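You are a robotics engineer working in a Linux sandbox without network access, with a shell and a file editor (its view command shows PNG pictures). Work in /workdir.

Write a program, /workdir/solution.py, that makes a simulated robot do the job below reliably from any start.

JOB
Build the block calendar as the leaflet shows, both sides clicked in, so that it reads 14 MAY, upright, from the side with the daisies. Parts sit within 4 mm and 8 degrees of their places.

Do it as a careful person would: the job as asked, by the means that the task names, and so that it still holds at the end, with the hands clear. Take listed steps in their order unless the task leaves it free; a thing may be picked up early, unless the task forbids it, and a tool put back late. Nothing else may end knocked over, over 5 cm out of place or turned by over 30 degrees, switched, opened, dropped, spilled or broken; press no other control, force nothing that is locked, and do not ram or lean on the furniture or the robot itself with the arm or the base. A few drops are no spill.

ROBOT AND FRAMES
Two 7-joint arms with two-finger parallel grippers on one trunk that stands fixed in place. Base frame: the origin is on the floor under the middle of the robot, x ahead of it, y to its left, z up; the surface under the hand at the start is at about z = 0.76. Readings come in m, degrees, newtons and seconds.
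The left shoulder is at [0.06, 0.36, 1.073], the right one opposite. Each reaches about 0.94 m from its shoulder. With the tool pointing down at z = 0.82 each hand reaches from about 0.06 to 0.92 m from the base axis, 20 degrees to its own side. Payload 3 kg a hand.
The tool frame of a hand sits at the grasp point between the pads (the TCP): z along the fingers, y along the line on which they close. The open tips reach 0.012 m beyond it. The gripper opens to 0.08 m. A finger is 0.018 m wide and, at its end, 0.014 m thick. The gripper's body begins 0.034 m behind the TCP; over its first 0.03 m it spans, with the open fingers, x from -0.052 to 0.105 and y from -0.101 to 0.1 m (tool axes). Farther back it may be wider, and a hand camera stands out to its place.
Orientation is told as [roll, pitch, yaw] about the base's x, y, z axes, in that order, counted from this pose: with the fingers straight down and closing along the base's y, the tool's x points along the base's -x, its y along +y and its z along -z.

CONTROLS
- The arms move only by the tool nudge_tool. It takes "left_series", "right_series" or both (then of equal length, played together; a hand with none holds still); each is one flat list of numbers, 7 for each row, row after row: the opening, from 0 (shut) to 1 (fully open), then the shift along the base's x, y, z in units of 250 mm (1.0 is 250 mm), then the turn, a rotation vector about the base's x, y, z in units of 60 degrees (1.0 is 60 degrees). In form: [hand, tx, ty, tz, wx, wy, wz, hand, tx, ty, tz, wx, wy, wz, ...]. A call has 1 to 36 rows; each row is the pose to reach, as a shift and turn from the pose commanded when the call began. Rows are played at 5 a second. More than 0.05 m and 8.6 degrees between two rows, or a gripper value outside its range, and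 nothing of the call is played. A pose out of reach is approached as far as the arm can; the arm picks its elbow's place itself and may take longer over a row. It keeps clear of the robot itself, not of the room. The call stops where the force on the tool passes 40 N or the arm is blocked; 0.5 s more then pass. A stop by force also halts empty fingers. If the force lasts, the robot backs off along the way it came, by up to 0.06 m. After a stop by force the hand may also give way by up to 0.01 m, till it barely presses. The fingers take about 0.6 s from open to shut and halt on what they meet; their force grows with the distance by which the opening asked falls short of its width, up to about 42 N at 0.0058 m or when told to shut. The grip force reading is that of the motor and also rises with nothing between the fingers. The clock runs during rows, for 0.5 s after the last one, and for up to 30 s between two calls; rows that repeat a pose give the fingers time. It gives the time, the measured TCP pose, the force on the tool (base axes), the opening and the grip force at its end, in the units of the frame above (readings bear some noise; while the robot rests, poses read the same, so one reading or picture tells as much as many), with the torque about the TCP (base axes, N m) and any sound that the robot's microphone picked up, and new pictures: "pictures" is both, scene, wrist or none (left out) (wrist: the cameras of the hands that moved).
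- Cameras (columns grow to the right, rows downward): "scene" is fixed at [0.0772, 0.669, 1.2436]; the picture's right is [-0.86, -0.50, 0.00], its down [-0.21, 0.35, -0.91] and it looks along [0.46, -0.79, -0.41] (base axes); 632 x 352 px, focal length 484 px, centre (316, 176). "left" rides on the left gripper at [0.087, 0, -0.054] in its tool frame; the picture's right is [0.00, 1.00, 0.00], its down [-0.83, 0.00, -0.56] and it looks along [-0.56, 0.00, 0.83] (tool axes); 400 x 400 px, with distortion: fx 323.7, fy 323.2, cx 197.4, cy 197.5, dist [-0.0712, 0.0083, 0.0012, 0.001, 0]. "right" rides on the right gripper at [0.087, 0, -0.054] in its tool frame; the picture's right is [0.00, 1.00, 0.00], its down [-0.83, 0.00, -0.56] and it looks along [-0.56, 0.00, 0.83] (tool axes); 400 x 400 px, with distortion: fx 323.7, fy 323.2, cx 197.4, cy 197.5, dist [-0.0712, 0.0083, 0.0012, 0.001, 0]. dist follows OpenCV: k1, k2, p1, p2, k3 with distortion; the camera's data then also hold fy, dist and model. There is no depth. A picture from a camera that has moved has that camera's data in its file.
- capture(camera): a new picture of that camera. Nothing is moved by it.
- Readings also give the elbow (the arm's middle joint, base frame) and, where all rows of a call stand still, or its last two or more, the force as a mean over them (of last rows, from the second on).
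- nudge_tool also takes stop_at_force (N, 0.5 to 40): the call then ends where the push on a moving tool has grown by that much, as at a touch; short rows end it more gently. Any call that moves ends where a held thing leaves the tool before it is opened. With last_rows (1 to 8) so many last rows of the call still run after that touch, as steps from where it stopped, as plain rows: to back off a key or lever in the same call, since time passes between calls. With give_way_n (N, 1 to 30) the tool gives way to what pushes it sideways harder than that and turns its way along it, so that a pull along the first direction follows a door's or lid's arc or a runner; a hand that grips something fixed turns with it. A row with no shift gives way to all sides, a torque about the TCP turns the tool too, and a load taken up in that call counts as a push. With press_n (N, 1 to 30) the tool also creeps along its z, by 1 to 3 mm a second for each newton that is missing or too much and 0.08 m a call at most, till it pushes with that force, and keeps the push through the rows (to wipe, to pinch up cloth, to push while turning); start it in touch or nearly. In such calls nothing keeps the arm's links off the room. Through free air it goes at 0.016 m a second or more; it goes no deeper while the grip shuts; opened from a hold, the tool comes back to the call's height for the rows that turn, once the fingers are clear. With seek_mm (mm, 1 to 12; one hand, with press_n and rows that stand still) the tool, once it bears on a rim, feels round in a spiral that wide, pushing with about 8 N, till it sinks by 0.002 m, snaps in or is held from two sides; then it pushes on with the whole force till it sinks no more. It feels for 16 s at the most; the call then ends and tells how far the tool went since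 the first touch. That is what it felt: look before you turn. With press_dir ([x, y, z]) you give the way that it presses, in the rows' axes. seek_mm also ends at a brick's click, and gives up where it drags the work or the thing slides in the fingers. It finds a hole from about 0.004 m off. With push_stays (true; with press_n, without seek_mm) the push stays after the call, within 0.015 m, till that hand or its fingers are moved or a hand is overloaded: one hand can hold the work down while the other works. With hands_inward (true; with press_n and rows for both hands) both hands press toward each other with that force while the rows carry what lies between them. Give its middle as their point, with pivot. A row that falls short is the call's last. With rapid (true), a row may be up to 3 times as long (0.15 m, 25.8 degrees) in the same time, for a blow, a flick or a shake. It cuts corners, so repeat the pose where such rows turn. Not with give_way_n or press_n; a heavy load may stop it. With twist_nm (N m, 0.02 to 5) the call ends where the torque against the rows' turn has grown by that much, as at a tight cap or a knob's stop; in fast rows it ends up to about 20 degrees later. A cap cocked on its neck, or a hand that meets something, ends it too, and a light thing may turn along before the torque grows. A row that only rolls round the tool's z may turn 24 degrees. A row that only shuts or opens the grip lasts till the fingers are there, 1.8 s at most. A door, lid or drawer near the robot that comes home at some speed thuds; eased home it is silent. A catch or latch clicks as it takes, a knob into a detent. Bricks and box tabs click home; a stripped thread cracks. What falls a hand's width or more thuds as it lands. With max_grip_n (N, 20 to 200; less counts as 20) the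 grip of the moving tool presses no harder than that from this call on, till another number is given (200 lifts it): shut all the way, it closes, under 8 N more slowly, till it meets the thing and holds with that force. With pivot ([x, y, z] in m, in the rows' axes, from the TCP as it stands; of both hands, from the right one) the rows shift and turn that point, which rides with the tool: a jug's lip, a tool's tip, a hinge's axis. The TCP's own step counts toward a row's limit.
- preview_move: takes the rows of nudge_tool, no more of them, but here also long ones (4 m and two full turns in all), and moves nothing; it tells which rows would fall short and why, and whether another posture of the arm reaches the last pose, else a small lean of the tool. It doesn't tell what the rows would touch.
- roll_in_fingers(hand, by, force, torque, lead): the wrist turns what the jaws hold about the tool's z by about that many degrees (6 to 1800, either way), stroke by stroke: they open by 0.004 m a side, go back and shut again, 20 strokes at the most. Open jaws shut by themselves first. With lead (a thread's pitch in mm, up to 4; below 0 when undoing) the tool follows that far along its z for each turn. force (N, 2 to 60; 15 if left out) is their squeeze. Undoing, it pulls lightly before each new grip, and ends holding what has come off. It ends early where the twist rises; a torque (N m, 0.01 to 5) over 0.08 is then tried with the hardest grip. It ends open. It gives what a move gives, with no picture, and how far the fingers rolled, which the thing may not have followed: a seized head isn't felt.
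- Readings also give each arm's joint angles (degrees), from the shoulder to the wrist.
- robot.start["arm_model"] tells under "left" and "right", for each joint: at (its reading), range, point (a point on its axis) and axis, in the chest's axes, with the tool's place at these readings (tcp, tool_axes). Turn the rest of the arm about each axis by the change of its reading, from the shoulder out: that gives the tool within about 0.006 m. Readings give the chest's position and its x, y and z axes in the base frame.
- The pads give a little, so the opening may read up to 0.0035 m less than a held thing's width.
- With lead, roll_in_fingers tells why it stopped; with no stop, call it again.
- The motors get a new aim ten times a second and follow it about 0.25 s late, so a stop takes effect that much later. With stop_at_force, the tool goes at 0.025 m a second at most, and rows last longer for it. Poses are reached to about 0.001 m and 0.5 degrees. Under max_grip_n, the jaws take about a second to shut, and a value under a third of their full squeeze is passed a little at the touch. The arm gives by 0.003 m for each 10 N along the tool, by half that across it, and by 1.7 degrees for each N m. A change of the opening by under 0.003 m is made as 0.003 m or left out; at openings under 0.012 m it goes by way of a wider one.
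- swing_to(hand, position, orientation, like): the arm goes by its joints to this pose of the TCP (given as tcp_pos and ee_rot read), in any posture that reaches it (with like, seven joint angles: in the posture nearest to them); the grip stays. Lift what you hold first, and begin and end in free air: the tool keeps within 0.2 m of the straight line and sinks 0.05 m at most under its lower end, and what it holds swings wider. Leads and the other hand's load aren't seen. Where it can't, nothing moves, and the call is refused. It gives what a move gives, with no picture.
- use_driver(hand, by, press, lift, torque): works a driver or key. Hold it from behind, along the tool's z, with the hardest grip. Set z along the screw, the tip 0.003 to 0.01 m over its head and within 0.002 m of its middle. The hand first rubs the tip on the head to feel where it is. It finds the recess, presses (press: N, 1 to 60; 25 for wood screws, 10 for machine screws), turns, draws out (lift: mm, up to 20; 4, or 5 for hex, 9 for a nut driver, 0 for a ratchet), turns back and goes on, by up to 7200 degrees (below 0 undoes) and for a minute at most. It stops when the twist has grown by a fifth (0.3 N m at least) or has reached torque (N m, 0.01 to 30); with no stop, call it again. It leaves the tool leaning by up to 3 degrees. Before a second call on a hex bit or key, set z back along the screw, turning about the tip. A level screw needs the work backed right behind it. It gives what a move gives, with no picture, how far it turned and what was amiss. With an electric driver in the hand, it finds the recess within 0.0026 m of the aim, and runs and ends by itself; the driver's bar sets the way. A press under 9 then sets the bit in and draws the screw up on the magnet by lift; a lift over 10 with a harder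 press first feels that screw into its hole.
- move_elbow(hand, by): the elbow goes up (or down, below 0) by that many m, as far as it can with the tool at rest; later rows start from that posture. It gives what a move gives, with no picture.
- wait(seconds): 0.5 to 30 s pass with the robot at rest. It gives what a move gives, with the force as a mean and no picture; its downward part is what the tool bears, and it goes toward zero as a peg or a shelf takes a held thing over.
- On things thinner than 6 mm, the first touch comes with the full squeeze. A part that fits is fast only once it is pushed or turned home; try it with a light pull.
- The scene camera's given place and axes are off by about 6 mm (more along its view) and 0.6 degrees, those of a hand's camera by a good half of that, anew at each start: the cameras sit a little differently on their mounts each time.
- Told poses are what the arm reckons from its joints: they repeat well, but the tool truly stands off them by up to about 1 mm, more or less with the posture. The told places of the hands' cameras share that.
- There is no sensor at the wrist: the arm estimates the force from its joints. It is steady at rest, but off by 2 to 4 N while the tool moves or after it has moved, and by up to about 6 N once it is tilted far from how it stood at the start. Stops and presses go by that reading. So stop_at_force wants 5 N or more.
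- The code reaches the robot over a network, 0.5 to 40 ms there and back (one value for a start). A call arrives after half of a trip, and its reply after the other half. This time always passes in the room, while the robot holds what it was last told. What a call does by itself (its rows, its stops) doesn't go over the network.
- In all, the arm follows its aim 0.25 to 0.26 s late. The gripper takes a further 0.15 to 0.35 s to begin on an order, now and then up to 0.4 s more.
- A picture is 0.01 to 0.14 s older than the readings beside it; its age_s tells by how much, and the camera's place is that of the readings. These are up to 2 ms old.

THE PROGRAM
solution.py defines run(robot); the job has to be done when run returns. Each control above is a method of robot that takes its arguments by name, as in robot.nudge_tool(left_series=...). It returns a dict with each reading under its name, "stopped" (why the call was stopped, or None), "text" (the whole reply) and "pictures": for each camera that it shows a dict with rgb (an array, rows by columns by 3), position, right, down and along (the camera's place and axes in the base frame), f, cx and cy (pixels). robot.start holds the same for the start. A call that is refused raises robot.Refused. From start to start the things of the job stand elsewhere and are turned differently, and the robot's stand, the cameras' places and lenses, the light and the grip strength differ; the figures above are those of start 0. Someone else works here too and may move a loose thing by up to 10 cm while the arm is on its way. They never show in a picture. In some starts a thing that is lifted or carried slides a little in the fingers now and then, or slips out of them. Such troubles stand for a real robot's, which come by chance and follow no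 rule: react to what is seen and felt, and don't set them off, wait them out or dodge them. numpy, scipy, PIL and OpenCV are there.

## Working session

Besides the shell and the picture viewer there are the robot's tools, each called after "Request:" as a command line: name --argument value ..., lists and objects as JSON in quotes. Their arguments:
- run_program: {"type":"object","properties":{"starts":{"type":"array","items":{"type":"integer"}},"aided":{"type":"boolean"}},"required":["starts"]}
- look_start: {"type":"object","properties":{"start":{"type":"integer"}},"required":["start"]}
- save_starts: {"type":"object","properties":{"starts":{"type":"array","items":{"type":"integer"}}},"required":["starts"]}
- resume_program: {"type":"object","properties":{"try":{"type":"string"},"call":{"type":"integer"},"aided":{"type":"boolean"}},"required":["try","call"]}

Start 0 reads:
t: 0.0
left_tcp_pos: [0.5125, 0.1839, 1.1081]
left_ee_rot: [0.0, 0.1, 0.0]
left_force: [0.0, 0.0, 0.0]
left_moment: [0.0, 0.0, 0.0]
left_finger_gap: 0.08
left_grasp_force: 0.0
left_joint angles: [13.6, -12.3, 7.2, 126.6, 1.7, 65.6, 20.0]
left_elbow: [0.07, 0.3468, 1.399]
right_tcp_pos: [0.5279, -0.1554, 1.0373]
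right_ee_rot: [0.0, 0.0, 0.0]
right_force: [0.0, 0.0, 0.0]
right_moment: [0.0, 0.0, 0.0]
right_finger_gap: 0.08
right_grasp_force: 0.0
right_joint angles: [18.7, -4.1, 4.9, 128.7, 0.4, 55.5, 23.3]
right_elbow: [0.1141, -0.334, 1.3939]
chest position: [0.0001, 0.0, 1.0731]
chest axes: [[1.0, -0.0002, 0.0], [0.0002, 1.0, 0.0], [0.0, 0.0, 1.0]]
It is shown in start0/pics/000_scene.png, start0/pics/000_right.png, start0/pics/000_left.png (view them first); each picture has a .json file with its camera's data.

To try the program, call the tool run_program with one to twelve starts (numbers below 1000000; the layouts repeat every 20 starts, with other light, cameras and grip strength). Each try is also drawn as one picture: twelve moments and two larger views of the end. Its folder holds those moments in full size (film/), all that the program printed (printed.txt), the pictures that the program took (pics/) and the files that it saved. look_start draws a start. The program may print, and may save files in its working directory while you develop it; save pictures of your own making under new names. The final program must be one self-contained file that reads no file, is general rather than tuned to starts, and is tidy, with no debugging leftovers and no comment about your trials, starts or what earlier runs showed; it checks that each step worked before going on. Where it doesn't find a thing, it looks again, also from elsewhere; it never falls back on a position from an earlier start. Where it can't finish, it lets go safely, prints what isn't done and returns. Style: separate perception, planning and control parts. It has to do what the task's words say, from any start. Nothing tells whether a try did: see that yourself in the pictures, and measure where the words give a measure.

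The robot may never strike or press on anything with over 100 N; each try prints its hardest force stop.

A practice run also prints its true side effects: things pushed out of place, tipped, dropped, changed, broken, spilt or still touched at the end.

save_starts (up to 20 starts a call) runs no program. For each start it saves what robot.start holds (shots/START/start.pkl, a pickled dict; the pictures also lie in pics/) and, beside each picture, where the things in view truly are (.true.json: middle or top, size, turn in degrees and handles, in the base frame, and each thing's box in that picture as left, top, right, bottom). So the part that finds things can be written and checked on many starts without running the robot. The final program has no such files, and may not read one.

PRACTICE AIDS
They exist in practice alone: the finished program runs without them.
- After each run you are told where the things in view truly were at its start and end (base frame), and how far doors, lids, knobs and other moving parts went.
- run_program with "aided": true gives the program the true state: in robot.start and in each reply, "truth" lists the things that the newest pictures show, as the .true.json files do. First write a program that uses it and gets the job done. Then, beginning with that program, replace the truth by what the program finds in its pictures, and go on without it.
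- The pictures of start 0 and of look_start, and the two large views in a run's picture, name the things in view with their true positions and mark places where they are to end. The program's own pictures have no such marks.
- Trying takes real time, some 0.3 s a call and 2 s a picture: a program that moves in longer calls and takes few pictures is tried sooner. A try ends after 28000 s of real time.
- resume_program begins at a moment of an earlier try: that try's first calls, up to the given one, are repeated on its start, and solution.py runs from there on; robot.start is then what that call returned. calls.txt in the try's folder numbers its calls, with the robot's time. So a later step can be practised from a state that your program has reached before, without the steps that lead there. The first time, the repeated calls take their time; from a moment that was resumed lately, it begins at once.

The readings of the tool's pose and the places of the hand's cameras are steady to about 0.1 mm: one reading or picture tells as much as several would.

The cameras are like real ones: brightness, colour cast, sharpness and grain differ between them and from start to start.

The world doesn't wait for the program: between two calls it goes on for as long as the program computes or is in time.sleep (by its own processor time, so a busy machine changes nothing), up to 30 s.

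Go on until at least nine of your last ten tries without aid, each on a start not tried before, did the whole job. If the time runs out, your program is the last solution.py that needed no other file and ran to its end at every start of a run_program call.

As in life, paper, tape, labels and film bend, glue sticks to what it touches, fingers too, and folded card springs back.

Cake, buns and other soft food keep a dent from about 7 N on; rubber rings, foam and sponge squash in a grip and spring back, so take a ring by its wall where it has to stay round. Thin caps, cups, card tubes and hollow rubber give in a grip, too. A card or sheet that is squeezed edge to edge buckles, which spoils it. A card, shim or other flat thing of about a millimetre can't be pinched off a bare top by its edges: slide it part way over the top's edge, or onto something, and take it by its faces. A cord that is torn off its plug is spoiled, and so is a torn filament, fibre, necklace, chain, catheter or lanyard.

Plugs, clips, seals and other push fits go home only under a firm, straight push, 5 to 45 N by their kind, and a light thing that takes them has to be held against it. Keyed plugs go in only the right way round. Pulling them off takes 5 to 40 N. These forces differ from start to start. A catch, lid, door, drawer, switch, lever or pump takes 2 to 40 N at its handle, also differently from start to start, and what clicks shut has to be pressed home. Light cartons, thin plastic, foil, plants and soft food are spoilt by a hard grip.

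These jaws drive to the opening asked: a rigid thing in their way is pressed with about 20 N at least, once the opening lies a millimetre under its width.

```bash
cd /workdir; ls -laR . | head -50; cat start0/pics/*.json; nproc; python3 -c "import cv2, scipy, numpy, sys; print(cv2.__version__, scipy.__version__, numpy.__version__, sys.version)"; pip list 2>/dev/null
```

```text
.:
total 16
drwxr-xr-x  4 agent agent 4096 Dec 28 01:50 .
drwxr-xr-x 22 root  root  4096 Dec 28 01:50 ..
drwxr-xr-x  2 agent agent 4096 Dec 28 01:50 pics
drwxr-xr-x  3 agent agent 4096 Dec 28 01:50 start0

./pics:
total 8
drwxr-xr-x 2 agent agent 4096 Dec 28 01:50 .
drwxr-xr-x 4 agent agent 4096 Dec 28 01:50 ..

./start0:
total 12
drwxr-xr-x 3 agent agent 4096 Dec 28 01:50 .
drwxr-xr-x 4 agent agent 4096 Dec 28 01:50 ..
drwxr-xr-x 2 agent agent 4096 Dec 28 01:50 pics

./start0/pics:
total 856
drwxr-xr-x 2 agent agent   4096 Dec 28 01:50 .
drwxr-xr-x 3 agent agent   4096 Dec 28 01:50 ..
-rw-r--r-- 1 agent agent    270 Jan  1  1970 000_left.json
-rw-r--r-- 1 agent agent 243047 Jan  1  1970 000_left.png
-rw-r--r-- 1 agent agent    273 Jan  1  1970 000_right.json
-rw-r--r-- 1 agent agent 253094 Jan  1  1970 000_right.png
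-rw-r--r-- 1 agent agent    198 Jan  1  1970 000_scene.json
-rw-r--r-- 1 agent agent 354948 Jan  1  1970 000_scene.png
{"position": [0.4261, 0.1829, 1.1615], "right": [-0.0009, 1.0, -0.0003], "down": [0.8278, 0.001, 0.561], "along": [0.561, 0.0002, -0.8278], "f": 323.7, "cx": 197.4, "cy": 197.5, "fy": 323.2, "dist": [-0.0712, 0.0083, 0.0012, 0.001, 0], "model": "radial", "age_s": 0.044}{"position": [0.4412, -0.1564, 1.0907], "right": [-0.0002, 1.0, -0.0004], "down": [0.827, 0.0005, 0.5623], "along": [0.5623, -0.0003, -0.827], "f": 323.7, "cx": 197.4, "cy": 197.5, "fy": 323.2, "dist": [-0.0712, 0.0083, 0.0012, 0.001, 0], "model": "radial", "age_s": 0.045}{"position": [0.0772, 0.669, 1.2436], "right": [-0.8647, -0.5023, 0.0], "down": [-0.2058, 0.3543, -0.9122], "along": [0.4582, -0.7888, -0.4097], "f": 483.6, "cx": 316.0, "cy": 176.0, "age_s": 0.049}2
4.12.0 1.16.1 2.3.5 3.13.15 (main, Aug  5 2026, 12:25:43) [GCC 15.3.0]
```

View /workdir/start0/pics/000_scene.png

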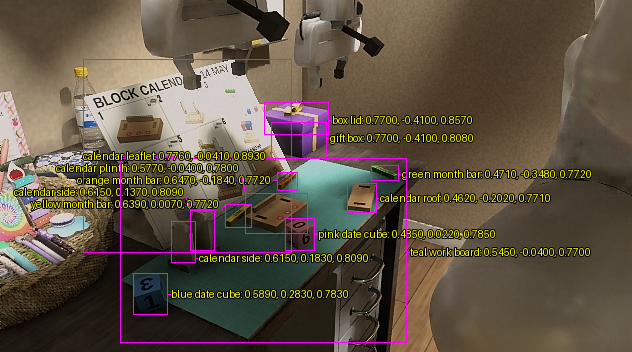

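View /workdir/start0/pics/000_right.png

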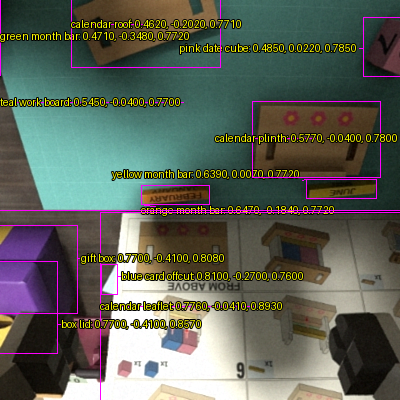

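View /workdir/start0/pics/000_left.png

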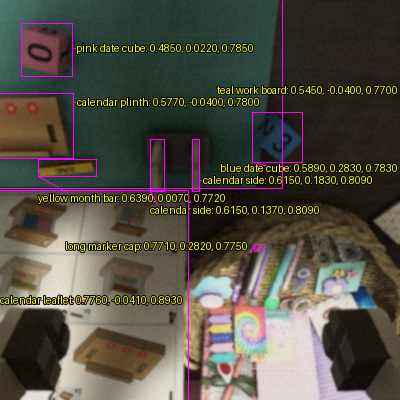

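Request:
save_starts --starts '[0,1,2,3,4,5,6,7,8,9,10,11,12,13,14,15,16,17,18,19]'

```text
shots/0: start.pkl, pics/000_scene.true.json, pics/000_right.true.json, pics/000_left.true.json
shots/1: start.pkl, pics/000_scene.true.json, pics/000_right.true.json, pics/000_left.true.json
shots/2: start.pkl, pics/000_scene.true.json, pics/000_right.true.json, pics/000_left.true.json
shots/3: start.pkl, pics/000_scene.true.json, pics/000_right.true.json, pics/000_left.true.json
shots/4: start.pkl, pics/000_scene.true.json, pics/000_right.true.json, pics/000_left.true.json
shots/5: start.pkl, pics/000_scene.true.json, pics/000_right.true.json, pics/000_left.true.json
shots/6: start.pkl, pics/000_scene.true.json, pics/000_right.true.json, pics/000_left.true.json
shots/7: start.pkl, pics/000_scene.true.json, pics/000_right.true.json, pics/000_left.true.json
shots/8: start.pkl, pics/000_scene.true.json, pics/000_right.true.json, pics/000_left.true.json
shots/9: start.pkl, pics/000_scene.true.json, pics/000_right.true.json, pics/000_left.true.json
shots/10: start.pkl, pics/000_scene.true.json, pics/000_right.true.json, pics/000_left.true.json
shots/11: start.pkl, pics/000_scene.true.json, pics/000_right.true.json, pics/000_left.true.json
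shots/12: start.pkl, pics/000_scene.true.json, pics/000_right.true.json, pics/000_left.true.json
shots/13: start.pkl, pics/000_scene.true.json, pics/000_right.true.json, pics/000_left.true.json
shots/14: start.pkl, pics/000_scene.true.json, pics/000_right.true.json, pics/000_left.true.json
shots/15: start.pkl, pics/000_scene.true.json, pics/000_right.true.json, pics/000_left.true.json
shots/16: start.pkl, pics/000_scene.true.json, pics/000_right.true.json, pics/000_left.true.json
shots/17: start.pkl, pics/000_scene.true.json, pics/000_right.true.json, pics/000_left.true.json
shots/18: start.pkl, pics/000_scene.true.json, pics/000_right.true.json, pics/000_left.true.json
shots/19: start.pkl, pics/000_scene.true.json, pics/000_right.true.json, pics/000_left.true.json
```

Request:
look_start --start 1

```text
t: 0.0
left_tcp_pos: [0.6084, 0.268, 1.0438]
left_ee_rot: [0.1, 0.1, 0.0]
left_force: [0.0, 0.0, 0.0]
left_moment: [0.0, 0.0, 0.0]
left_finger_gap: 0.0799
left_grasp_force: 0.1
left_joint angles: [4.8, 3.0, 4.9, 118.9, -0.3, 58.2, 9.8]
left_elbow: [0.158, 0.3451, 1.384]
right_tcp_pos: [0.5665, -0.2948, 1.0959]
right_ee_rot: [0.0, 0.0, 0.0]
right_force: [0.0, 0.0, 0.0]
right_moment: [0.0, 0.0, 0.0]
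right_finger_gap: 0.0799
right_grasp_force: 0.0
right_joint angles: [4.5, -7.4, 2.7, 123.4, 0.4, 64.0, 7.0]
right_elbow: [0.101, -0.3529, 1.397]
chest position: [0.0001, 0.0001, 1.0731]
chest axes: [[1.0, 0.0, 0.0], [0.0, 1.0, 0.0], [0.0, 0.0, 1.0]]
pictures: runs/002_start1/pics/000_scene.png, runs/002_start1/pics/000_right.png, runs/002_start1/pics/000_left.png
```

```bash
cd /workdir; ls shots/0 shots/0/pics; for c in scene left right; do echo $c; python3 -c "
import json
d=json.load(open('shots/0/pics/000_$c.true.json'))
print(type(d))
for e in (d if isinstance(d,list) else d.items()): print(e)
"; done; python3 -c "
import pickle
d=pickle.load(open('shots/0/start.pkl','rb'))
for k,v in d.items():
    if k=='pictures':
        for c,p in v.items(): print(c,{a:(b if a!='rgb' else b.shape) for a,b in p.items()})
    else: print(k,':',v)
"
```

```text
shots/0:
pics
start.pkl

shots/0/pics:
000_left.json
000_left.png
000_left.true.json
000_right.json
000_right.png
000_right.true.json
000_scene.json
000_scene.png
000_scene.true.json
scene
<class 'dict'>
('time_s', 0.0)
('things', [{'name': 'green month bar', 'centre': [0.471, -0.348, 0.772], 'size': [0.076, 0.012, 0.012], 'yaw': -19.0, 'tilt': 0, 'foot_top_z': [0.766, 0.778], 'box': [371, 165, 398, 180]}, {'name': 'orange month bar', 'centre': [0.647, -0.184, 0.772], 'size': [0.076, 0.012, 0.012], 'yaw': -85.0, 'tilt': 0, 'foot_top_z': [0.766, 0.778], 'box': [277, 172, 297, 190]}, {'name': 'yellow month bar', 'centre': [0.639, 0.007, 0.772], 'size': [0.076, 0.012, 0.012], 'yaw': -84.0, 'tilt': 0, 'foot_top_z': [0.766, 0.778], 'box': [225, 204, 251, 227]}, {'name': 'pink date cube', 'centre': [0.485, 0.022, 0.785], 'size': [0.038, 0.038, 0.038], 'yaw': 163.0, 'tilt': 0, 'foot_top_z': [0.766, 0.804], 'box': [285, 218, 314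, 250]}, {'name': 'blue date cube', 'centre': [0.589, 0.283, 0.783], 'size': [0.038, 0.038, 0.038], 'yaw': 50.0, 'tilt': 10, 'foot_top_z': [0.76, 0.806], 'box': [133, 273, 167, 314]}, {'name': 'calendar roof', 'centre': [0.462, -0.202, 0.771], 'size': [0.116, 0.05, 0.01], 'yaw': 108.0, 'tilt': 0, 'foot_top_z': [0.766, 0.776], 'box': [347, 183, 376, 212]}, {'name': 'calendar side', 'centre': [0.615, 0.183, 0.809], 'size': [0.008, 0.042, 0.078], 'yaw': -90.0, 'tilt': 0, 'foot_top_z': [0.77, 0.847], 'box': [171, 221, 195, 262]}, {'name': 'calendar side', 'centre': [0.615, 0.137, 0.809], 'size': [0.008, 0.042, 0.078], 'yaw': -90.0, 'tilt': 0, 'foot_top_z': [0.77, 0.847], 'box': [190, 210, 214, 250]}, {'name': 'calendar plinth', 'centre': [0.577, -0.04, 0.78], 'size': [0.116, 0.076, 0.028], 'yaw': -90.0, 'tilt': 0, 'foot_top_z': [0.766, 0.794], 'box': [245, 193, 307, 233]}, {'name': 'teal work board', 'centre': [0.545, -0.04, 0.77], 'size': [0.62, 0.26, 0.02], 'yaw': -90.0, 'tilt': 0, 'foot_top_z': [0.76, 0.78], 'box': [120, 158, 406, 342]}, {'name': 'calendar leaflet', 'centre': [0.776, -0.041, 0.893], 'size': [0.42, 0.193, 0.265], 'yaw': -90.0, 'tilt': 0, 'foot_top_z': [0.76, 1.026], 'box': [83, 59, 291, 252]}, {'name': 'box lid', 'centre': [0.77, -0.41, 0.857], 'size': [0.139, 0.139, 0.052], 'yaw': -90.0, 'tilt': 0, 'foot_top_z': [0.831, 0.883], 'box': [264, 102, 328, 134]}, {'name': 'blue card offcut', 'centre': [0.81, -0.27, 0.76], 'size': [0.07, 0.04, 0.001], 'yaw': -28.0, 'tilt': 0, 'foot_top_z': [0.76, 0.761]}, {'name': 'gift box', 'centre': [0.77, -0.41, 0.808], 'size': [0.131, 0.131, 0.097], 'yaw': -90.0, 'tilt': 0, 'foot_top_z': [0.76, 0.857], 'box': [271, 122, 326, 158]}, {'name': 'long marker cap', 'centre': [0.771, 0.282, 0.775], 'size': [0.012, 0.012, 0.029], 'yaw':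 83.0, 'tilt': 90, 'foot_top_z': [0.769, 0.781]}])
left
<class 'dict'>
('time_s', 0.0)
('things', [{'name': 'green month bar', 'centre': [0.471, -0.348, 0.772], 'size': [0.076, 0.012, 0.012], 'yaw': -19.0, 'tilt': 0, 'foot_top_z': [0.766, 0.778]}, {'name': 'orange month bar', 'centre': [0.647, -0.184, 0.772], 'size': [0.076, 0.012, 0.012], 'yaw': -85.0, 'tilt': 0, 'foot_top_z': [0.766, 0.778]}, {'name': 'yellow month bar', 'centre': [0.639, 0.007, 0.772], 'size': [0.076, 0.012, 0.012], 'yaw': -84.0, 'tilt': 0, 'foot_top_z': [0.766, 0.778], 'box': [38, 159, 96, 176]}, {'name': 'pink date cube', 'centre': [0.485, 0.022, 0.785], 'size': [0.038, 0.038, 0.038], 'yaw': 163.0, 'tilt': 0, 'foot_top_z': [0.766, 0.804], 'box': [21, 23, 72, 76]}, {'name': 'blue date cube', 'centre': [0.589, 0.283, 0.783], 'size': [0.038, 0.038, 0.038], 'yaw': 50.0, 'tilt': 10, 'foot_top_z': [0.76, 0.806], 'box': [252, 112, 302, 162]}, {'name': 'calendar roof', 'centre': [0.462, -0.202, 0.771], 'size': [0.116, 0.05, 0.01], 'yaw': 108.0, 'tilt': 0, 'foot_top_z': [0.766, 0.776]}, {'name': 'calendar side', 'centre': [0.615, 0.183, 0.809], 'size': [0.008, 0.042, 0.078], 'yaw': -90.0, 'tilt': 0, 'foot_top_z': [0.77, 0.847], 'box': [192, 139, 199, 191]}, {'name': 'calendar side', 'centre': [0.615, 0.137, 0.809], 'size': [0.008, 0.042, 0.078], 'yaw': -90.0, 'tilt': 0, 'foot_top_z': [0.77, 0.847], 'box': [150, 139, 164, 191]}, {'name': 'calendar plinth', 'centre': [0.577, -0.04, 0.78], 'size': [0.116, 0.076, 0.028], 'yaw': -90.0, 'tilt': 0, 'foot_top_z': [0.766, 0.794], 'box': [-10, 93, 73, 158]}, {'name': 'teal work board', 'centre': [0.545, -0.04, 0.77], 'size': [0.62, 0.26, 0.02], 'yaw': -90.0, 'tilt': 0, 'foot_top_z': [0.76, 0.78], 'box': [-11, -9, 282, 188]}, {'name': 'calendar leaflet', 'centre': [0.776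, -0.041, 0.893], 'size': [0.42, 0.193, 0.265], 'yaw': -90.0, 'tilt': 0, 'foot_top_z': [0.76, 1.026], 'box': [-11, 190, 188, 406]}, {'name': 'box lid', 'centre': [0.77, -0.41, 0.857], 'size': [0.139, 0.139, 0.052], 'yaw': -90.0, 'tilt': 0, 'foot_top_z': [0.831, 0.883]}, {'name': 'blue card offcut', 'centre': [0.81, -0.27, 0.76], 'size': [0.07, 0.04, 0.001], 'yaw': -28.0, 'tilt': 0, 'foot_top_z': [0.76, 0.761]}, {'name': 'gift box', 'centre': [0.77, -0.41, 0.808], 'size': [0.131, 0.131, 0.097], 'yaw': -90.0, 'tilt': 0, 'foot_top_z': [0.76, 0.857]}, {'name': 'long marker cap', 'centre': [0.771, 0.282, 0.775], 'size': [0.012, 0.012, 0.029], 'yaw': 83.0, 'tilt': 90, 'foot_top_z': [0.769, 0.781], 'box': [254, 244, 262, 251]}])
right
<class 'dict'>
('time_s', 0.0)
('things', [{'name': 'green month bar', 'centre': [0.471, -0.348, 0.772], 'size': [0.076, 0.012, 0.012], 'yaw': -19.0, 'tilt': 0, 'foot_top_z': [0.766, 0.778], 'box': [-8, -4, 0, 75]}, {'name': 'orange month bar', 'centre': [0.647, -0.184, 0.772], 'size': [0.076, 0.012, 0.012], 'yaw': -85.0, 'tilt': 0, 'foot_top_z': [0.766, 0.778], 'box': [141, 185, 209, 204]}, {'name': 'yellow month bar', 'centre': [0.639, 0.007, 0.772], 'size': [0.076, 0.012, 0.012], 'yaw': -84.0, 'tilt': 0, 'foot_top_z': [0.766, 0.778], 'box': [306, 179, 376, 198]}, {'name': 'pink date cube', 'centre': [0.485, 0.022, 0.785], 'size': [0.038, 0.038, 0.038], 'yaw': 163.0, 'tilt': 0, 'foot_top_z': [0.766, 0.804], 'box': [363, 17, 404, 76]}, {'name': 'blue date cube', 'centre': [0.589, 0.283, 0.783], 'size': [0.038, 0.038, 0.038], 'yaw': 50.0, 'tilt': 10, 'foot_top_z': [0.76, 0.806]}, {'name': 'calendar roof', 'centre': [0.462, -0.202, 0.771], 'size': [0.116, 0.05, 0.01], 'yaw': 108.0, 'tilt': 0, 'foot_top_z': [0.766, 0.776], 'box': [71, -10, 220, 67]},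 {'name': 'calendar side', 'centre': [0.615, 0.183, 0.809], 'size': [0.008, 0.042, 0.078], 'yaw': -90.0, 'tilt': 0, 'foot_top_z': [0.77, 0.847]}, {'name': 'calendar side', 'centre': [0.615, 0.137, 0.809], 'size': [0.008, 0.042, 0.078], 'yaw': -90.0, 'tilt': 0, 'foot_top_z': [0.77, 0.847]}, {'name': 'calendar plinth', 'centre': [0.577, -0.04, 0.78], 'size': [0.116, 0.076, 0.028], 'yaw': -90.0, 'tilt': 0, 'foot_top_z': [0.766, 0.794], 'box': [252, 101, 380, 177]}, {'name': 'teal work board', 'centre': [0.545, -0.04, 0.77], 'size': [0.62, 0.26, 0.02], 'yaw': -90.0, 'tilt': 0, 'foot_top_z': [0.76, 0.78], 'box': [-7, -4, 406, 210]}, {'name': 'calendar leaflet', 'centre': [0.776, -0.041, 0.893], 'size': [0.42, 0.193, 0.265], 'yaw': -90.0, 'tilt': 0, 'foot_top_z': [0.76, 1.026], 'box': [100, 212, 406, 405]}, {'name': 'box lid', 'centre': [0.77, -0.41, 0.857], 'size': [0.139, 0.139, 0.052], 'yaw': -90.0, 'tilt': 0, 'foot_top_z': [0.831, 0.883], 'box': [-10, 261, 57, 353]}, {'name': 'blue card offcut', 'centre': [0.81, -0.27, 0.76], 'size': [0.07, 0.04, 0.001], 'yaw': -28.0, 'tilt': 0, 'foot_top_z': [0.76, 0.761], 'box': [101, 264, 117, 294]}, {'name': 'gift box', 'centre': [0.77, -0.41, 0.808], 'size': [0.131, 0.131, 0.097], 'yaw': -90.0, 'tilt': 0, 'foot_top_z': [0.76, 0.857], 'box': [-10, 225, 77, 313]}, {'name': 'long marker cap', 'centre': [0.771, 0.282, 0.775], 'size': [0.012, 0.012, 0.029], 'yaw': 83.0, 'tilt': 90, 'foot_top_z': [0.769, 0.781]}])
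stopped : None
text : t: 0.0
left_tcp_pos: [0.5125, 0.1839, 1.1081]
left_ee_rot: [0.0, 0.1, 0.0]
left_force: [0.0, 0.0, 0.0]
left_moment: [0.0, 0.0, 0.0]
left_finger_gap: 0.08
left_grasp_force: 0.0
left_joint angles: [13.6, -12.3, 7.2, 126.6, 1.7, 65.6, 20.0]
left_elbow: [0.07, 0.3468, 1.399]
right_tcp_pos: [0.5279, -0.1554, 1.0373]
right_ee_rot: [0.0, 0.0, 0.0]
right_force: [0.0, 0.0, 0.0]
right_moment: [0.0, 0.0, 0.0]
right_finger_gap: 0.08
right_grasp_force: 0.0
right_joint angles: [18.7, -4.1, 4.9, 128.7, 0.4, 55.5, 23.3]
right_elbow: [0.1141, -0.334, 1.3939]
chest position: [0.0001, 0.0, 1.0731]
chest axes: [[1.0, -0.0002, 0.0], [0.0002, 1.0, 0.0], [0.0, 0.0, 1.0]]
t : 0.0
left_tcp_pos : [0.5125, 0.1839, 1.1081]
left_ee_rot : [0.0, 0.1, 0.0]
left_force : [0.0, 0.0, 0.0]
left_moment : [0.0, 0.0, 0.0]
left_finger_gap : 0.08
left_grasp_force : 0.0
left_joint angles : [13.6, -12.3, 7.2, 126.6, 1.7, 65.6, 20.0]
left_elbow : [0.07, 0.3468, 1.399]
right_tcp_pos : [0.5279, -0.1554, 1.0373]
right_ee_rot : [0.0, 0.0, 0.0]
right_force : [0.0, 0.0, 0.0]
right_moment : [0.0, 0.0, 0.0]
right_finger_gap : 0.08
right_grasp_force : 0.0
right_joint angles : [18.7, -4.1, 4.9, 128.7, 0.4, 55.5, 23.3]
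right_elbow : [0.1141, -0.334, 1.3939]
chest position : [0.0001, 0.0, 1.0731]
chest axes : [[1.0, -0.0002, 0.0], [0.0002, 1.0, 0.0], [0.0, 0.0, 1.0]]
scene {'position': array([0.0772, 0.669 , 1.2436]), 'right': array([-0.8647, -0.5023,  0.    ]), 'down': array([-0.2058,  0.3543, -0.9122]), 'along': array([ 0.4582, -0.7888, -0.4097]), 'f': 483.6, 'cx': 316.0, 'cy': 176.0, 'age_s': 0.049, 'rgb': (352, 632, 3)}
right {'position': array([ 0.4412, -0.1564,  1.0907]), 'right': array([-2.e-04,  1.e+00, -4.e-04]), 'down': array([8.270e-01, 5.000e-04, 5.623e-01]), 'along': array([ 5.623e-01, -3.000e-04, -8.270e-01]), 'f': 323.7, 'cx': 197.4, 'cy': 197.5, 'fy': 323.2, 'dist': array([-0.0712,  0.0083,  0.0012,  0.001 ,  0.    ]), 'model': 'radial', 'age_s': 0.045, 'rgb': (400, 400, 3)}
left {'position': array([0.4261, 0.1829, 1.1615]), 'right': array([-9.e-04,  1.e+00, -3.e-04]), 'down': array([0.8278, 0.001 , 0.561 ]), 'along': array([ 5.610e-01,  2.000e-04, -8.278e-01]), 'f': 323.7, 'cx': 197.4, 'cy': 197.5, 'fy': 323.2, 'dist': array([-0.0712,  0.0083,  0.0012,  0.001 ,  0.    ]), 'model': 'radial', 'age_s': 0.044, 'rgb': (400, 400, 3)}
arm_model : {'left': {'at': [13.6, -12.27, 7.2, 126.64, 1.71, 65.62, 19.97], 'range': [[-164.0, 164.0], [-99.0, 99.0], [-164.0, 164.0], [6.0, 174.0], [-164.0, 164.0], [-33.0, 179.0], [-209.0, 119.0]], 'point': [[0.06, 0.36, 0.0], [0.06, 0.36, 0.0], [-0.0053, 0.3758, 0.3088], [0.07, 0.3469, 0.3262], [0.4299, 0.2138, 0.2422], [0.4299, 0.2138, 0.2422], [0.5125, 0.1838, 0.1351]], 'axis': [[0.0, 0.0, -1.0], [0.2351, 0.972, 0.0], [0.2065, -0.05, -0.9772], [0.3522, 0.9355, 0.0266], [-0.8557, 0.3104, 0.4141], [0.3408, 0.9402, -0.0006], [0.0016, 0.0, 1.0]], 'slides': [False, False, False, False, False, False, False], 'tcp': [0.5123, 0.1838, 0.0351], 'tool_axes':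 [[-1.0, -0.0009, 0.0016], [-0.0009, 1.0, 0.0], [-0.0016, 0.0, -1.0]]}, 'right': {'at': [18.71, -4.13, 4.86, 128.66, 0.43, 55.46, 23.31], 'range': [[-164.0, 164.0], [-99.0, 99.0], [-164.0, 164.0], [6.0, 174.0], [-164.0, 164.0], [-33.0, 179.0], [-209.0, 119.0]], 'point': [[0.06, -0.36, 0.0], [0.06, -0.36, 0.0], [0.0384, -0.3673, 0.3152], [0.1139, -0.3344, 0.3211], [0.447, -0.1901, 0.1713], [0.447, -0.1901, 0.1713], [0.5278, -0.1553, 0.0643]], 'axis': [[0.0, 0.0, 1.0], [-0.3208, 0.9472, 0.0], [-0.0682, -0.0231, 0.9974], [-0.3997, 0.9166, -0.0061], [0.7564, 0.326, -0.567], [-0.3958, 0.9183, 0.0], [-0.0001, 0.0, -1.0]], 'slides': [False, False, False, False, False, False, False], 'tcp': [0.5278, -0.1553, -0.0357], 'tool_axes': [[-1.0, 0.0, 0.0001], [0.0, 1.0, 0.0], [-0.0001, 0.0, -1.0]]}}
```

View /workdir/runs/002_start1/pics/000_scene.png

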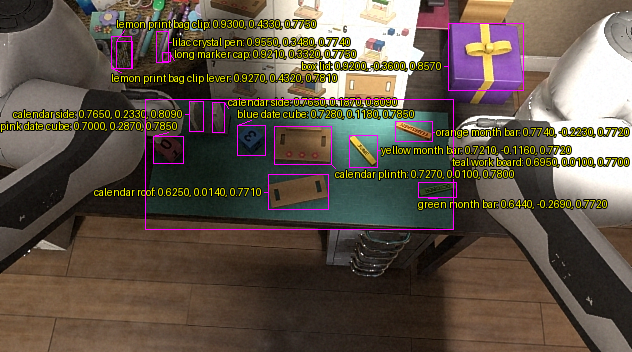

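```bash
cd /workdir; mkdir -p dev; cat > dev/tab.py <<'E'
import json,pickle,numpy as np,cv2
for s in range(20):
    d=pickle.load(open(f'shots/{s}/start.pkl','rb'))
    th={}
    for c in ['scene','left','right']:
        for t in json.load(open(f'shots/{s}/pics/000_{c}.true.json'))['things']:
            th[(t['name'],tuple(t['centre']))]=t
    print('== start',s,'L',d['left_tcp_pos'],'R',d['right_tcp_pos'],'chest',d['chest position'],'scene',d['pictures']['scene']['position'],d['pictures']['scene']['f'],d['pictures']['scene']['rgb'].shape, d['pictures']['left']['f'])
    for (n,c),t in th.items():
        if any(k in n for k in ['bar','cube','calendar','board']):
            print('   %-18s'%n,c,t['yaw'],t['tilt'], t['size'] if s<2 else '')
E
python3 dev/tab.py | head -130
python3 - <<'E'
import pickle,numpy as np,cv2
for k in range(2):
    ims=[]
    for s in range(10*k,10*k+10):
        d=pickle.load(open(f'/workdir/shots/{s}/start.pkl','rb'))
        im=d['pictures']['scene']['rgb'][:,:,::-1].copy()
        im=cv2.resize(im,(632,352))
        cv2.putText(im,str(s),(5,25),0,1,(0,255,255),2)
        ims.append(im)
    ims+= [np.zeros_like(ims[0])]*2
    cv2.imwrite(f'/workdir/dev/m{k}.png',np.vstack([np.hstack(ims[i:i+3]) for i in range(0,12,3)]))
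E
```

```text
== start 0 L [0.5125, 0.1839, 1.1081] R [0.5279, -0.1554, 1.0373] chest [0.0001, 0.0, 1.0731] scene [0.0772 0.669  1.2436] 483.6 (352, 632, 3) 323.7
   green month bar    (0.471, -0.348, 0.772) -19.0 0 [0.076, 0.012, 0.012]
   orange month bar   (0.647, -0.184, 0.772) -85.0 0 [0.076, 0.012, 0.012]
   yellow month bar   (0.639, 0.007, 0.772) -84.0 0 [0.076, 0.012, 0.012]
   pink date cube     (0.485, 0.022, 0.785) 163.0 0 [0.038, 0.038, 0.038]
   blue date cube     (0.589, 0.283, 0.783) 50.0 10 [0.038, 0.038, 0.038]
   calendar roof      (0.462, -0.202, 0.771) 108.0 0 [0.116, 0.05, 0.01]
   calendar side      (0.615, 0.183, 0.809) -90.0 0 [0.008, 0.042, 0.078]
   calendar side      (0.615, 0.137, 0.809) -90.0 0 [0.008, 0.042, 0.078]
   calendar plinth    (0.577, -0.04, 0.78) -90.0 0 [0.116, 0.076, 0.028]
   teal work board    (0.545, -0.04, 0.77) -90.0 0 [0.62, 0.26, 0.02]
   calendar leaflet   (0.776, -0.041, 0.893) -90.0 0 [0.42, 0.193, 0.265]
== start 1 L [0.6084, 0.268, 1.0438] R [0.5665, -0.2948, 1.0959] chest [0.0001, 0.0001, 1.0731] scene [ 0.311  -0.0296  1.6975] 483.6 (352, 632, 3) 323.7
   green month bar    (0.644, -0.269, 0.772) 107.0 0 [0.076, 0.012, 0.012]
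   orange month bar   (0.774, -0.223, 0.772) 69.0 0 [0.076, 0.012, 0.012]
   yellow month bar   (0.721, -0.116, 0.772) -140.0 0 [0.076, 0.012, 0.012]
   pink date cube     (0.7, 0.287, 0.785) -34.0 0 [0.038, 0.038, 0.038]
   blue date cube     (0.728, 0.118, 0.785) 49.0 0 [0.038, 0.038, 0.038]
   calendar roof      (0.625, 0.014, 0.771) -75.0 0 [0.116, 0.05, 0.01]
   calendar side      (0.765, 0.233, 0.809) -90.0 0 [0.008, 0.042, 0.078]
   calendar side      (0.765, 0.187, 0.809) -90.0 0 [0.008, 0.042, 0.078]
   teal work board    (0.695, 0.01, 0.77) -90.0 0 [0.62, 0.26, 0.02]
   calendar plinth    (0.727, 0.01, 0.78) -90.0 0 [0.116, 0.076, 0.028]
== start 2 L [0.6426, 0.2357, 1.1081] R [0.487, -0.2545, 1.0081] chest [0.0001, 0.0001, 1.0729] scene [0.3318 0.0404 1.7365] 371.7 (352, 632, 3) 323.7
   green month bar    (0.749, -0.284, 0.772) 83.0 0 
   orange month bar   (0.573, -0.041, 0.772) -29.0 0 
   yellow month bar   (0.572, -0.196, 0.772) 115.0 0 
   pink date cube     (0.632, -0.149, 0.785) 95.0 0 
   blue date cube     (0.596, 0.227, 0.785) -105.0 0 
   calendar roof      (0.581, -0.336, 0.771) -2.0 0 
   calendar side      (0.715, 0.183, 0.809) -90.0 0 
   calendar side      (0.715, 0.137, 0.809) -90.0 0 
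   teal work board    (0.645, -0.04, 0.77) -90.0 0 
   calendar plinth    (0.677, -0.04, 0.78) -90.0 0 
== start 3 L [0.4414, 0.2689, 1.0091] R [0.5721, -0.1068, 1.0098] chest [0.0001, -0.0001, 1.073] scene [0.217  1.0586 1.6241] 483.6 (352, 632, 3) 323.7
   green month bar    (0.73, -0.102, 0.772) 60.0 0 
   orange month bar   (0.69, -0.005, 0.772) -53.0 0 
   yellow month bar   (0.545, -0.083, 0.772) -56.0 0 
   pink date cube     (0.657, 0.208, 0.785) 41.0 0 
   blue date cube     (0.655, 0.392, 0.785) 167.0 0 
   calendar roof      (0.57, 0.06, 0.771) -90.0 0 
   calendar side      (0.715, 0.333, 0.809) -90.0 0 
   calendar side      (0.715, 0.287, 0.809) -90.0 0 
   calendar plinth    (0.677, 0.11, 0.78) -90.0 0 
   teal work board    (0.645, 0.11, 0.77) -90.0 0 
   calendar leaflet   (0.876, 0.109, 0.893) -90.0 0 
== start 4 L [0.5413, 0.1505, 1.0606] R [0.6221, -0.284, 1.0126] chest [0.0001, -0.0001, 1.0731] scene [0.3445 0.6113 1.3906] 429.3 (352, 632, 3) 323.7
   green month bar    (0.584, -0.325, 0.772) -84.0 0 
   orange month bar   (0.587, -0.207, 0.772) -85.0 0 
   yellow month bar   (0.728, -0.276, 0.772) 50.0 0 
   pink date cube     (0.697, 0.14, 0.785) 149.0 0 
   blue date cube     (0.604, 0.252, 0.785) -42.0 0 
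   calendar roof      (0.62, -0.09, 0.771) -90.0 0 
   calendar side      (0.765, 0.183, 0.809) -90.0 0 
   calendar side      (0.765, 0.137, 0.809) -90.0 0 
   calendar plinth    (0.727, -0.04, 0.78) -90.0 0 
   teal work board    (0.695, -0.04, 0.77) -90.0 0 
   calendar leaflet   (0.926, -0.041, 0.893) -90.0 0 
== start 5 L [0.4873, 0.2447, 1.1126] R [0.512, -0.1586, 1.0609] chest [0.0002, -0.0001, 1.0729] scene [0.3878 0.7868 1.3641] 429.7 (352, 632, 3) 323.7
   green month bar    (0.683, -0.141, 0.772) 38.0 0 
   orange month bar   (0.615, -0.052, 0.772) -32.0 0 
   yellow month bar   (0.695, -0.055, 0.772) 60.0 0 
   pink date cube     (0.647, 0.417, 0.785) -12.0 0 
   blue date cube     (0.659, 0.284, 0.785) -15.0 0 
   calendar roof      (0.59, 0.075, 0.771) -88.0 0 
   calendar side      (0.765, 0.333, 0.809) -90.0 0 
   calendar side      (0.765, 0.287, 0.809) -90.0 0 
   teal work board    (0.695, 0.11, 0.77) -90.0 0 
   calendar plinth    (0.727, 0.11, 0.78) -90.0 0 
== start 6 L [0.4851, 0.2062, 1.0677] R [0.49, -0.2513, 1.0739] chest [0.0002, -0.0001, 1.073] scene [0.3117 0.0909 1.7355] 483.6 (352, 632, 3) 323.7
   green month bar    (0.546, -0.272, 0.772) 71.0 0 
   orange month bar   (0.616, -0.282, 0.772) -40.0 0 
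   yellow month bar   (0.62, -0.18, 0.772) -40.0 0 
   pink date cube     (0.48, -0.217, 0.785) 91.0 0 
   blue date cube     (0.481, 0.231, 0.785) 0.0 0 
   calendar roof      (0.519, -0.006, 0.771) -114.0 0 
   calendar side      (0.665, 0.183, 0.809) -90.0 0 
   calendar side      (0.665, 0.137, 0.809) -90.0 0 
   calendar plinth    (0.627, -0.04, 0.78) -90.0 0 
   teal work board    (0.595, -0.04, 0.77) -90.0 0 
== start 7 L [0.5718, 0.2385, 1.0862] R [0.6314, -0.1961, 1.0271] chest [-0.0, 0.0, 1.073] scene [ 0.2874 -0.6969  1.2698] 454.3 (352, 632, 3) 323.7
   green month bar    (0.634, 0.042, 0.772) -47.0 0 
   orange month bar   (0.766, -0.2, 0.772) -177.0 0 
   yellow month bar   (0.661, -0.303, 0.772) 75.0 0 
   pink date cube     (0.637, 0.12, 0.785) 136.0 0 
   blue date cube     (0.681, 0.243, 0.785) -177.0 0 
   calendar roof      (0.641, -0.18, 0.771) 59.0 0 
   calendar side      (0.765, 0.183, 0.809) -90.0 0 
   calendar side      (0.765, 0.137, 0.809) -90.0 0 
   calendar plinth    (0.727, -0.04, 0.78) -90.0 0 
   teal work board    (0.695, -0.04, 0.77) -90.0 0 
   calendar leaflet   (0.926, -0.041, 0.893) -90.0 0 
== start 8 L [0.5551, 0.185, 1.0228] R [0.4509, -0.2748, 1.0688] chest [0.0001, -0.0, 1.0729] scene [ 0.4211 -0.7211  1.4102] 399.4 (352, 632, 3) 323.7
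   green month bar    (0.652, -0.359, 0.772) 111.0 0 
   orange month bar   (0.788, -0.332, 0.772) 110.0 0 
   yellow month bar   (0.724, -0.333, 0.772) -56.0 0 
   pink date cube     (0.801, -0.221, 0.785) 139.0 0 
   blue date cube     (0.742, 0.212, 0.785) 90.0 0 
   calendar roof      (0.672, -0.105, 0.771) 97.0 0 
   calendar side      (0.815, 0.133, 0.809) -90.0 0 
   calendar side      (0.815, 0.087, 0.809) -90.0 0 
   teal work board    (0.745, -0.09, 0.77) -90.0 0 
   calendar plinth    (0.777, -0.09, 0.78) -90.0 0 
== start 9 L [0.5537, 0.1922, 1.0434] R [0.5531, -0.2686, 1.0103] chest [-0.0001, -0.0, 1.0728] scene [ 0.3643 -0.1434  1.7296] 415.6 (352, 632, 3) 323.7
   green month bar    (0.702, -0.273, 0.772) -150.0 0 
   orange month bar   (0.744, -0.129, 0.772) 80.0 0 
   yellow month bar   (0.613, -0.211, 0.772) -72.0 0 
   pink date cube     (0.589, -0.098, 0.785) -3.0 0 
   blue date cube     (0.7, 0.259, 0.785) 96.0 0 
   calendar roof      (0.674, -0.174, 0.771) 89.0 0 
   calendar side      (0.715, 0.183, 0.809) -90.0 0 
   calendar side      (0.715, 0.137, 0.809) -90.0 0 
   calendar plinth    (0.677, -0.04, 0.78) -90.0 0 
   teal work board    (0.645, -0.04, 0.77) -90.0 0 
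   calendar leaflet   (0.876, -0.041, 0.893) -90.0 0 
== start 10 L [0.5338, 0.1056, 1.0873] R [0.4435, -0.3544, 1.0861] chest [0.0001, -0.0002, 1.073] scene [ 0.3976 -0.7765  1.3237] 436.7 (352, 632, 3) 323.7
   green month bar    (0.695, -0.359, 0.772) -56.0 0 
   orange month bar   (0.59, -0.115, 0.772) -93.0 0 
   yellow month bar   (0.717, -0.249, 0.772) -153.0 0 
   pink date cube     (0.59, 0.049, 0.785) -73.0 0 
   blue date cube     (0.646, -0.069, 0.785) 151.0 0 
   calendar roof      (0.609, -0.277, 0.771) 105.0 0 
   calendar side      (0.765, 0.133, 0.809) -90.0 0 
   calendar side      (0.765, 0.087, 0.809) -90.0 0 
   teal work board    (0.695, -0.09, 0.77) -90.0 0 
   calendar plinth    (0.727, -0.09, 0.78) -90.0 0 
== start 11 L [0.681, 0.1555, 1.0243] R [0.5921, -0.2771, 1.1126] chest [-0.0, 0.0001, 1.073] scene [ 0.2708 -0.6716  1.3739] 441.9 (352, 632, 3) 323.7
   green month bar    (0.489, -0.289, 0.772) 38.0 0 
   orange month bar   (0.595, -0.246, 0.772) -105.0 0 
   yellow month bar   (0.555, -0.178, 0.772) -168.0 0 
```

View /workdir/dev/m0.png

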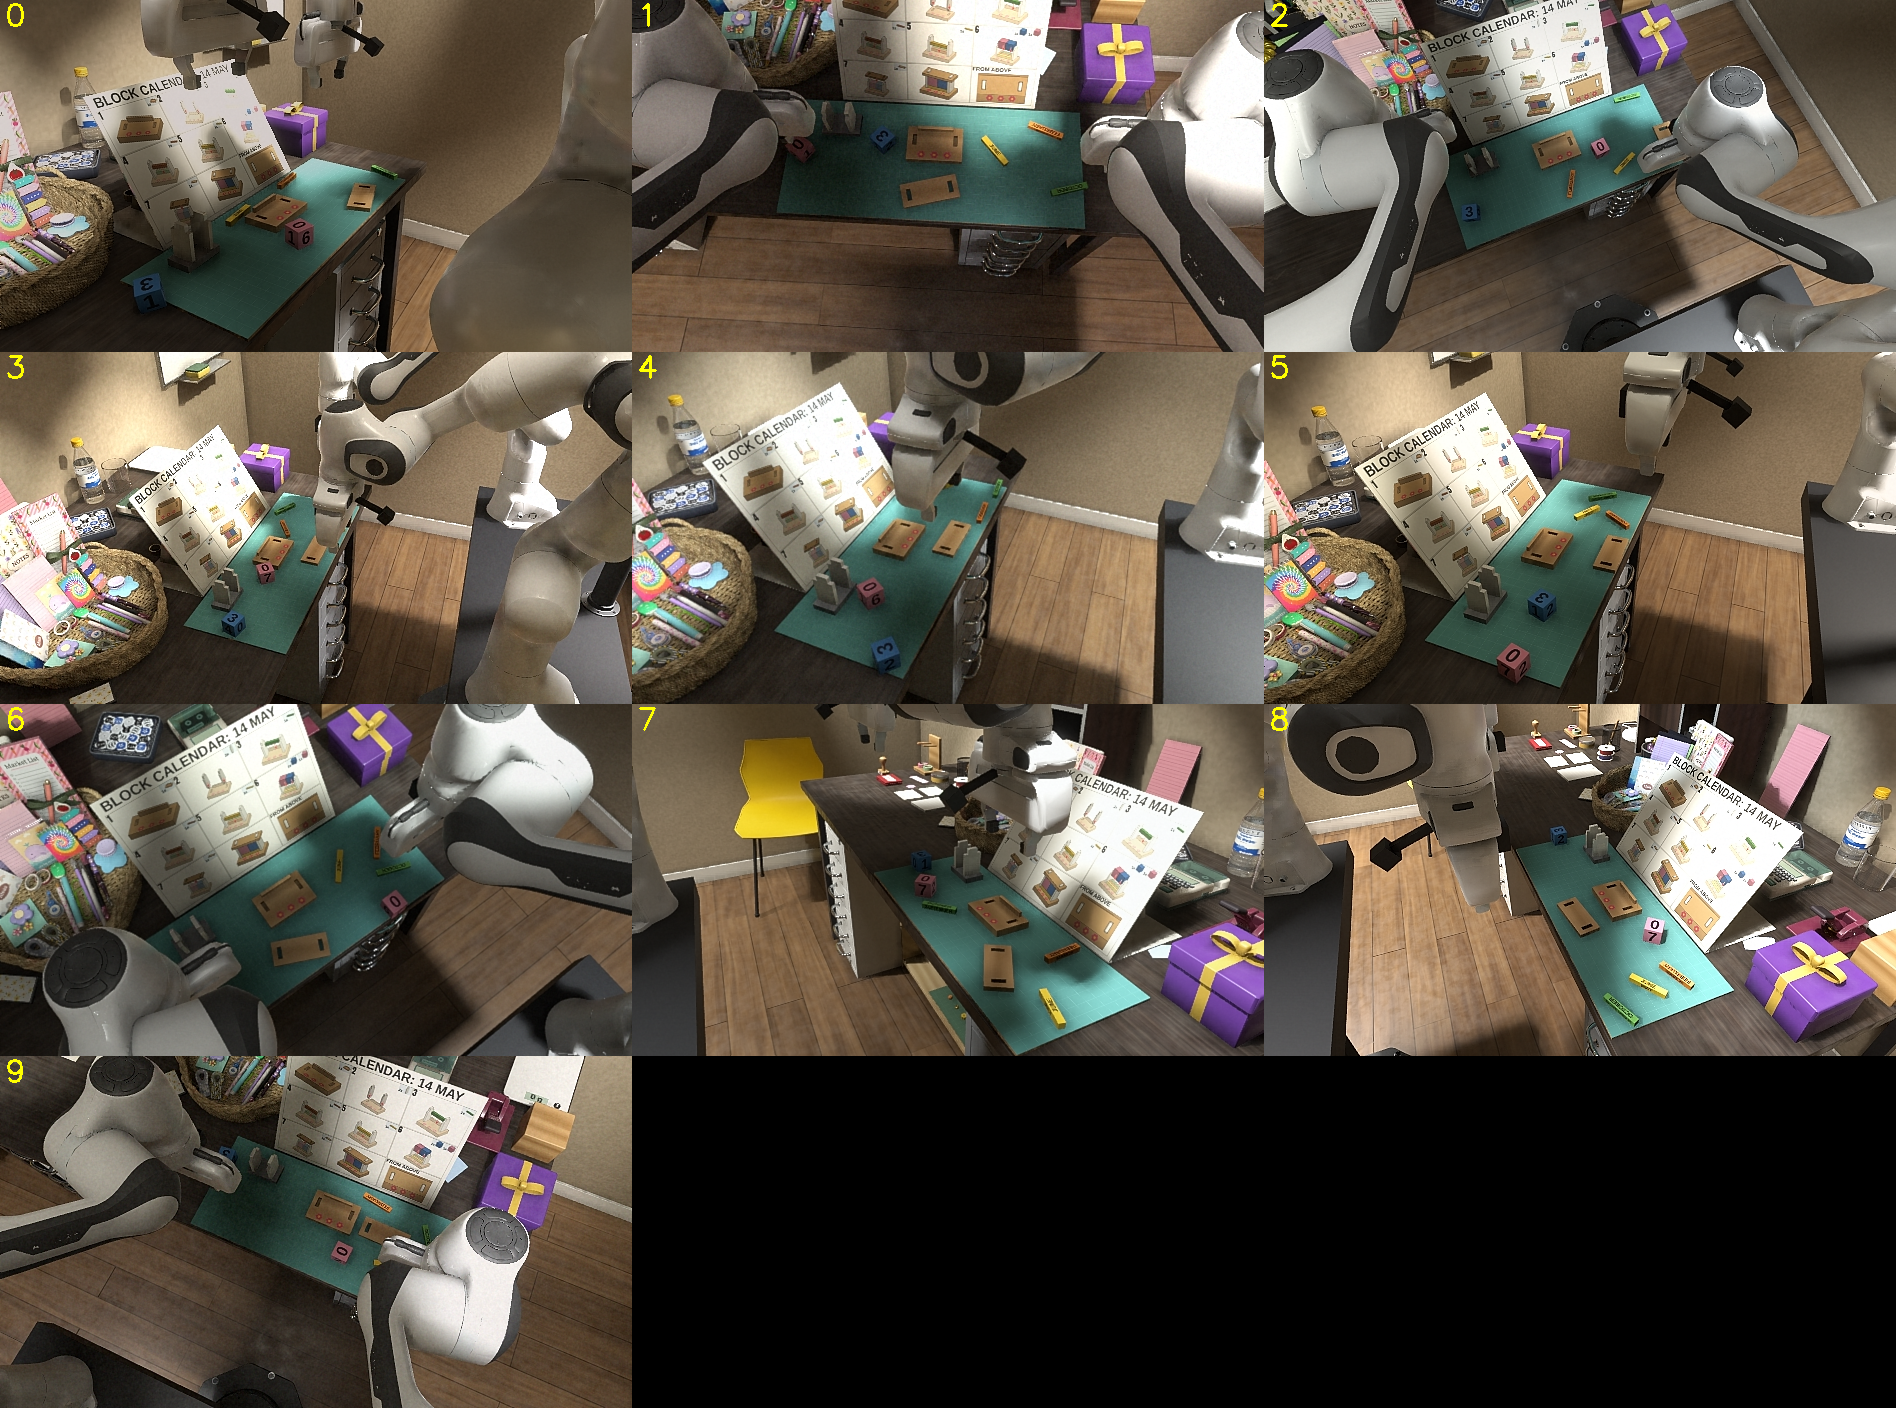

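```bash
cd /workdir; cat > dev/tab2.py <<'E'
import json,pickle,numpy as np,cv2
for s in range(20):
    d=pickle.load(open(f'shots/{s}/start.pkl','rb'))
    th={}
    for c in ['scene','left','right']:
        for t in json.load(open(f'shots/{s}/pics/000_{c}.true.json'))['things']:
            th[(t['name'],tuple(t['centre']))]=t
    P=[t for t in th.values() if t['name']=='calendar plinth'][0]
    o=f"{s:2d} P{P['centre'][:2]} {P['yaw']:.0f} "
    for key,ab in [('green month','G'),('orange month','O'),('yellow month','Y'),('pink date','Pk'),('blue date','Bl'),('roof','Rf')]:
        for t in th.values():
            if key in t['name']:
                o+=f"{ab}({(t['centre'][0]-P['centre'][0])*1000:.0f},{(t['centre'][1]-P['centre'][1])*1000:.0f},{t['yaw']:.0f}{',T%d'%t['tilt'] if t['tilt'] else ''}{',z%.3f'%t['centre'][2] if t['centre'][2] not in (0.772,0.785,0.771) else ''}) "
    print(o)
E
python3 dev/tab2.py
```

```text
 0 P[0.577, -0.04] -90 G(-106,-308,-19) O(70,-144,-85) Y(62,47,-84) Pk(-92,62,163) Bl(12,323,50,T10,z0.783) Rf(-115,-162,108) 
 1 P[0.727, 0.01] -90 G(-83,-279,107) O(47,-233,69) Y(-6,-126,-140) Pk(-27,277,-34) Bl(1,108,49) Rf(-102,4,-75) 
 2 P[0.677, -0.04] -90 G(72,-244,83) O(-104,-1,-29) Y(-105,-156,115) Pk(-45,-109,95) Bl(-81,267,-105) Rf(-96,-296,-2) 
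 3 P[0.677, 0.11] -90 G(53,-212,60) O(13,-115,-53) Y(-132,-193,-56) Pk(-20,98,41) Bl(-22,282,167) Rf(-107,-50,-90) 
 4 P[0.727, -0.04] -90 G(-143,-285,-84) O(-140,-167,-85) Y(1,-236,50) Pk(-30,180,149) Bl(-123,292,-42) Rf(-107,-50,-90) 
 5 P[0.727, 0.11] -90 G(-44,-251,38) O(-112,-162,-32) Y(-32,-165,60) Pk(-80,307,-12) Bl(-68,174,-15) Rf(-137,-35,-88) 
 6 P[0.627, -0.04] -90 G(-81,-232,71) O(-11,-242,-40) Y(-7,-140,-40) Pk(-147,-177,91) Bl(-146,271,0) Rf(-108,34,-114) 
 7 P[0.727, -0.04] -90 G(-93,82,-47) O(39,-160,-177) Y(-66,-263,75) Pk(-90,160,136) Bl(-46,283,-177) Rf(-86,-140,59) 
 8 P[0.777, -0.09] -90 G(-125,-269,111) O(11,-242,110) Y(-53,-243,-56) Pk(24,-131,139) Bl(-35,302,90) Rf(-105,-15,97) 
 9 P[0.677, -0.04] -90 G(25,-233,-150) O(67,-89,80) Y(-64,-171,-72) Pk(-88,-58,-3) Bl(23,299,96) Rf(-3,-134,89) 
10 P[0.727, -0.09] -90 G(-32,-269,-56) O(-137,-25,-93) Y(-10,-159,-153) Pk(-137,139,-73) Bl(-81,21,151) Rf(-118,-187,105) Traceback (most recent call last):
  File "/workdir/dev/tab2.py", line 8, in <module>
    P=[t for t in th.values() if t['name']=='calendar plinth'][0]
      ~~~~~~~~~~~~~~~~~~~~~~~~~~~~~~~~~~~~~~~~~~~~~~~~~~~~~~~~^^^
IndexError: list index out of range
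```

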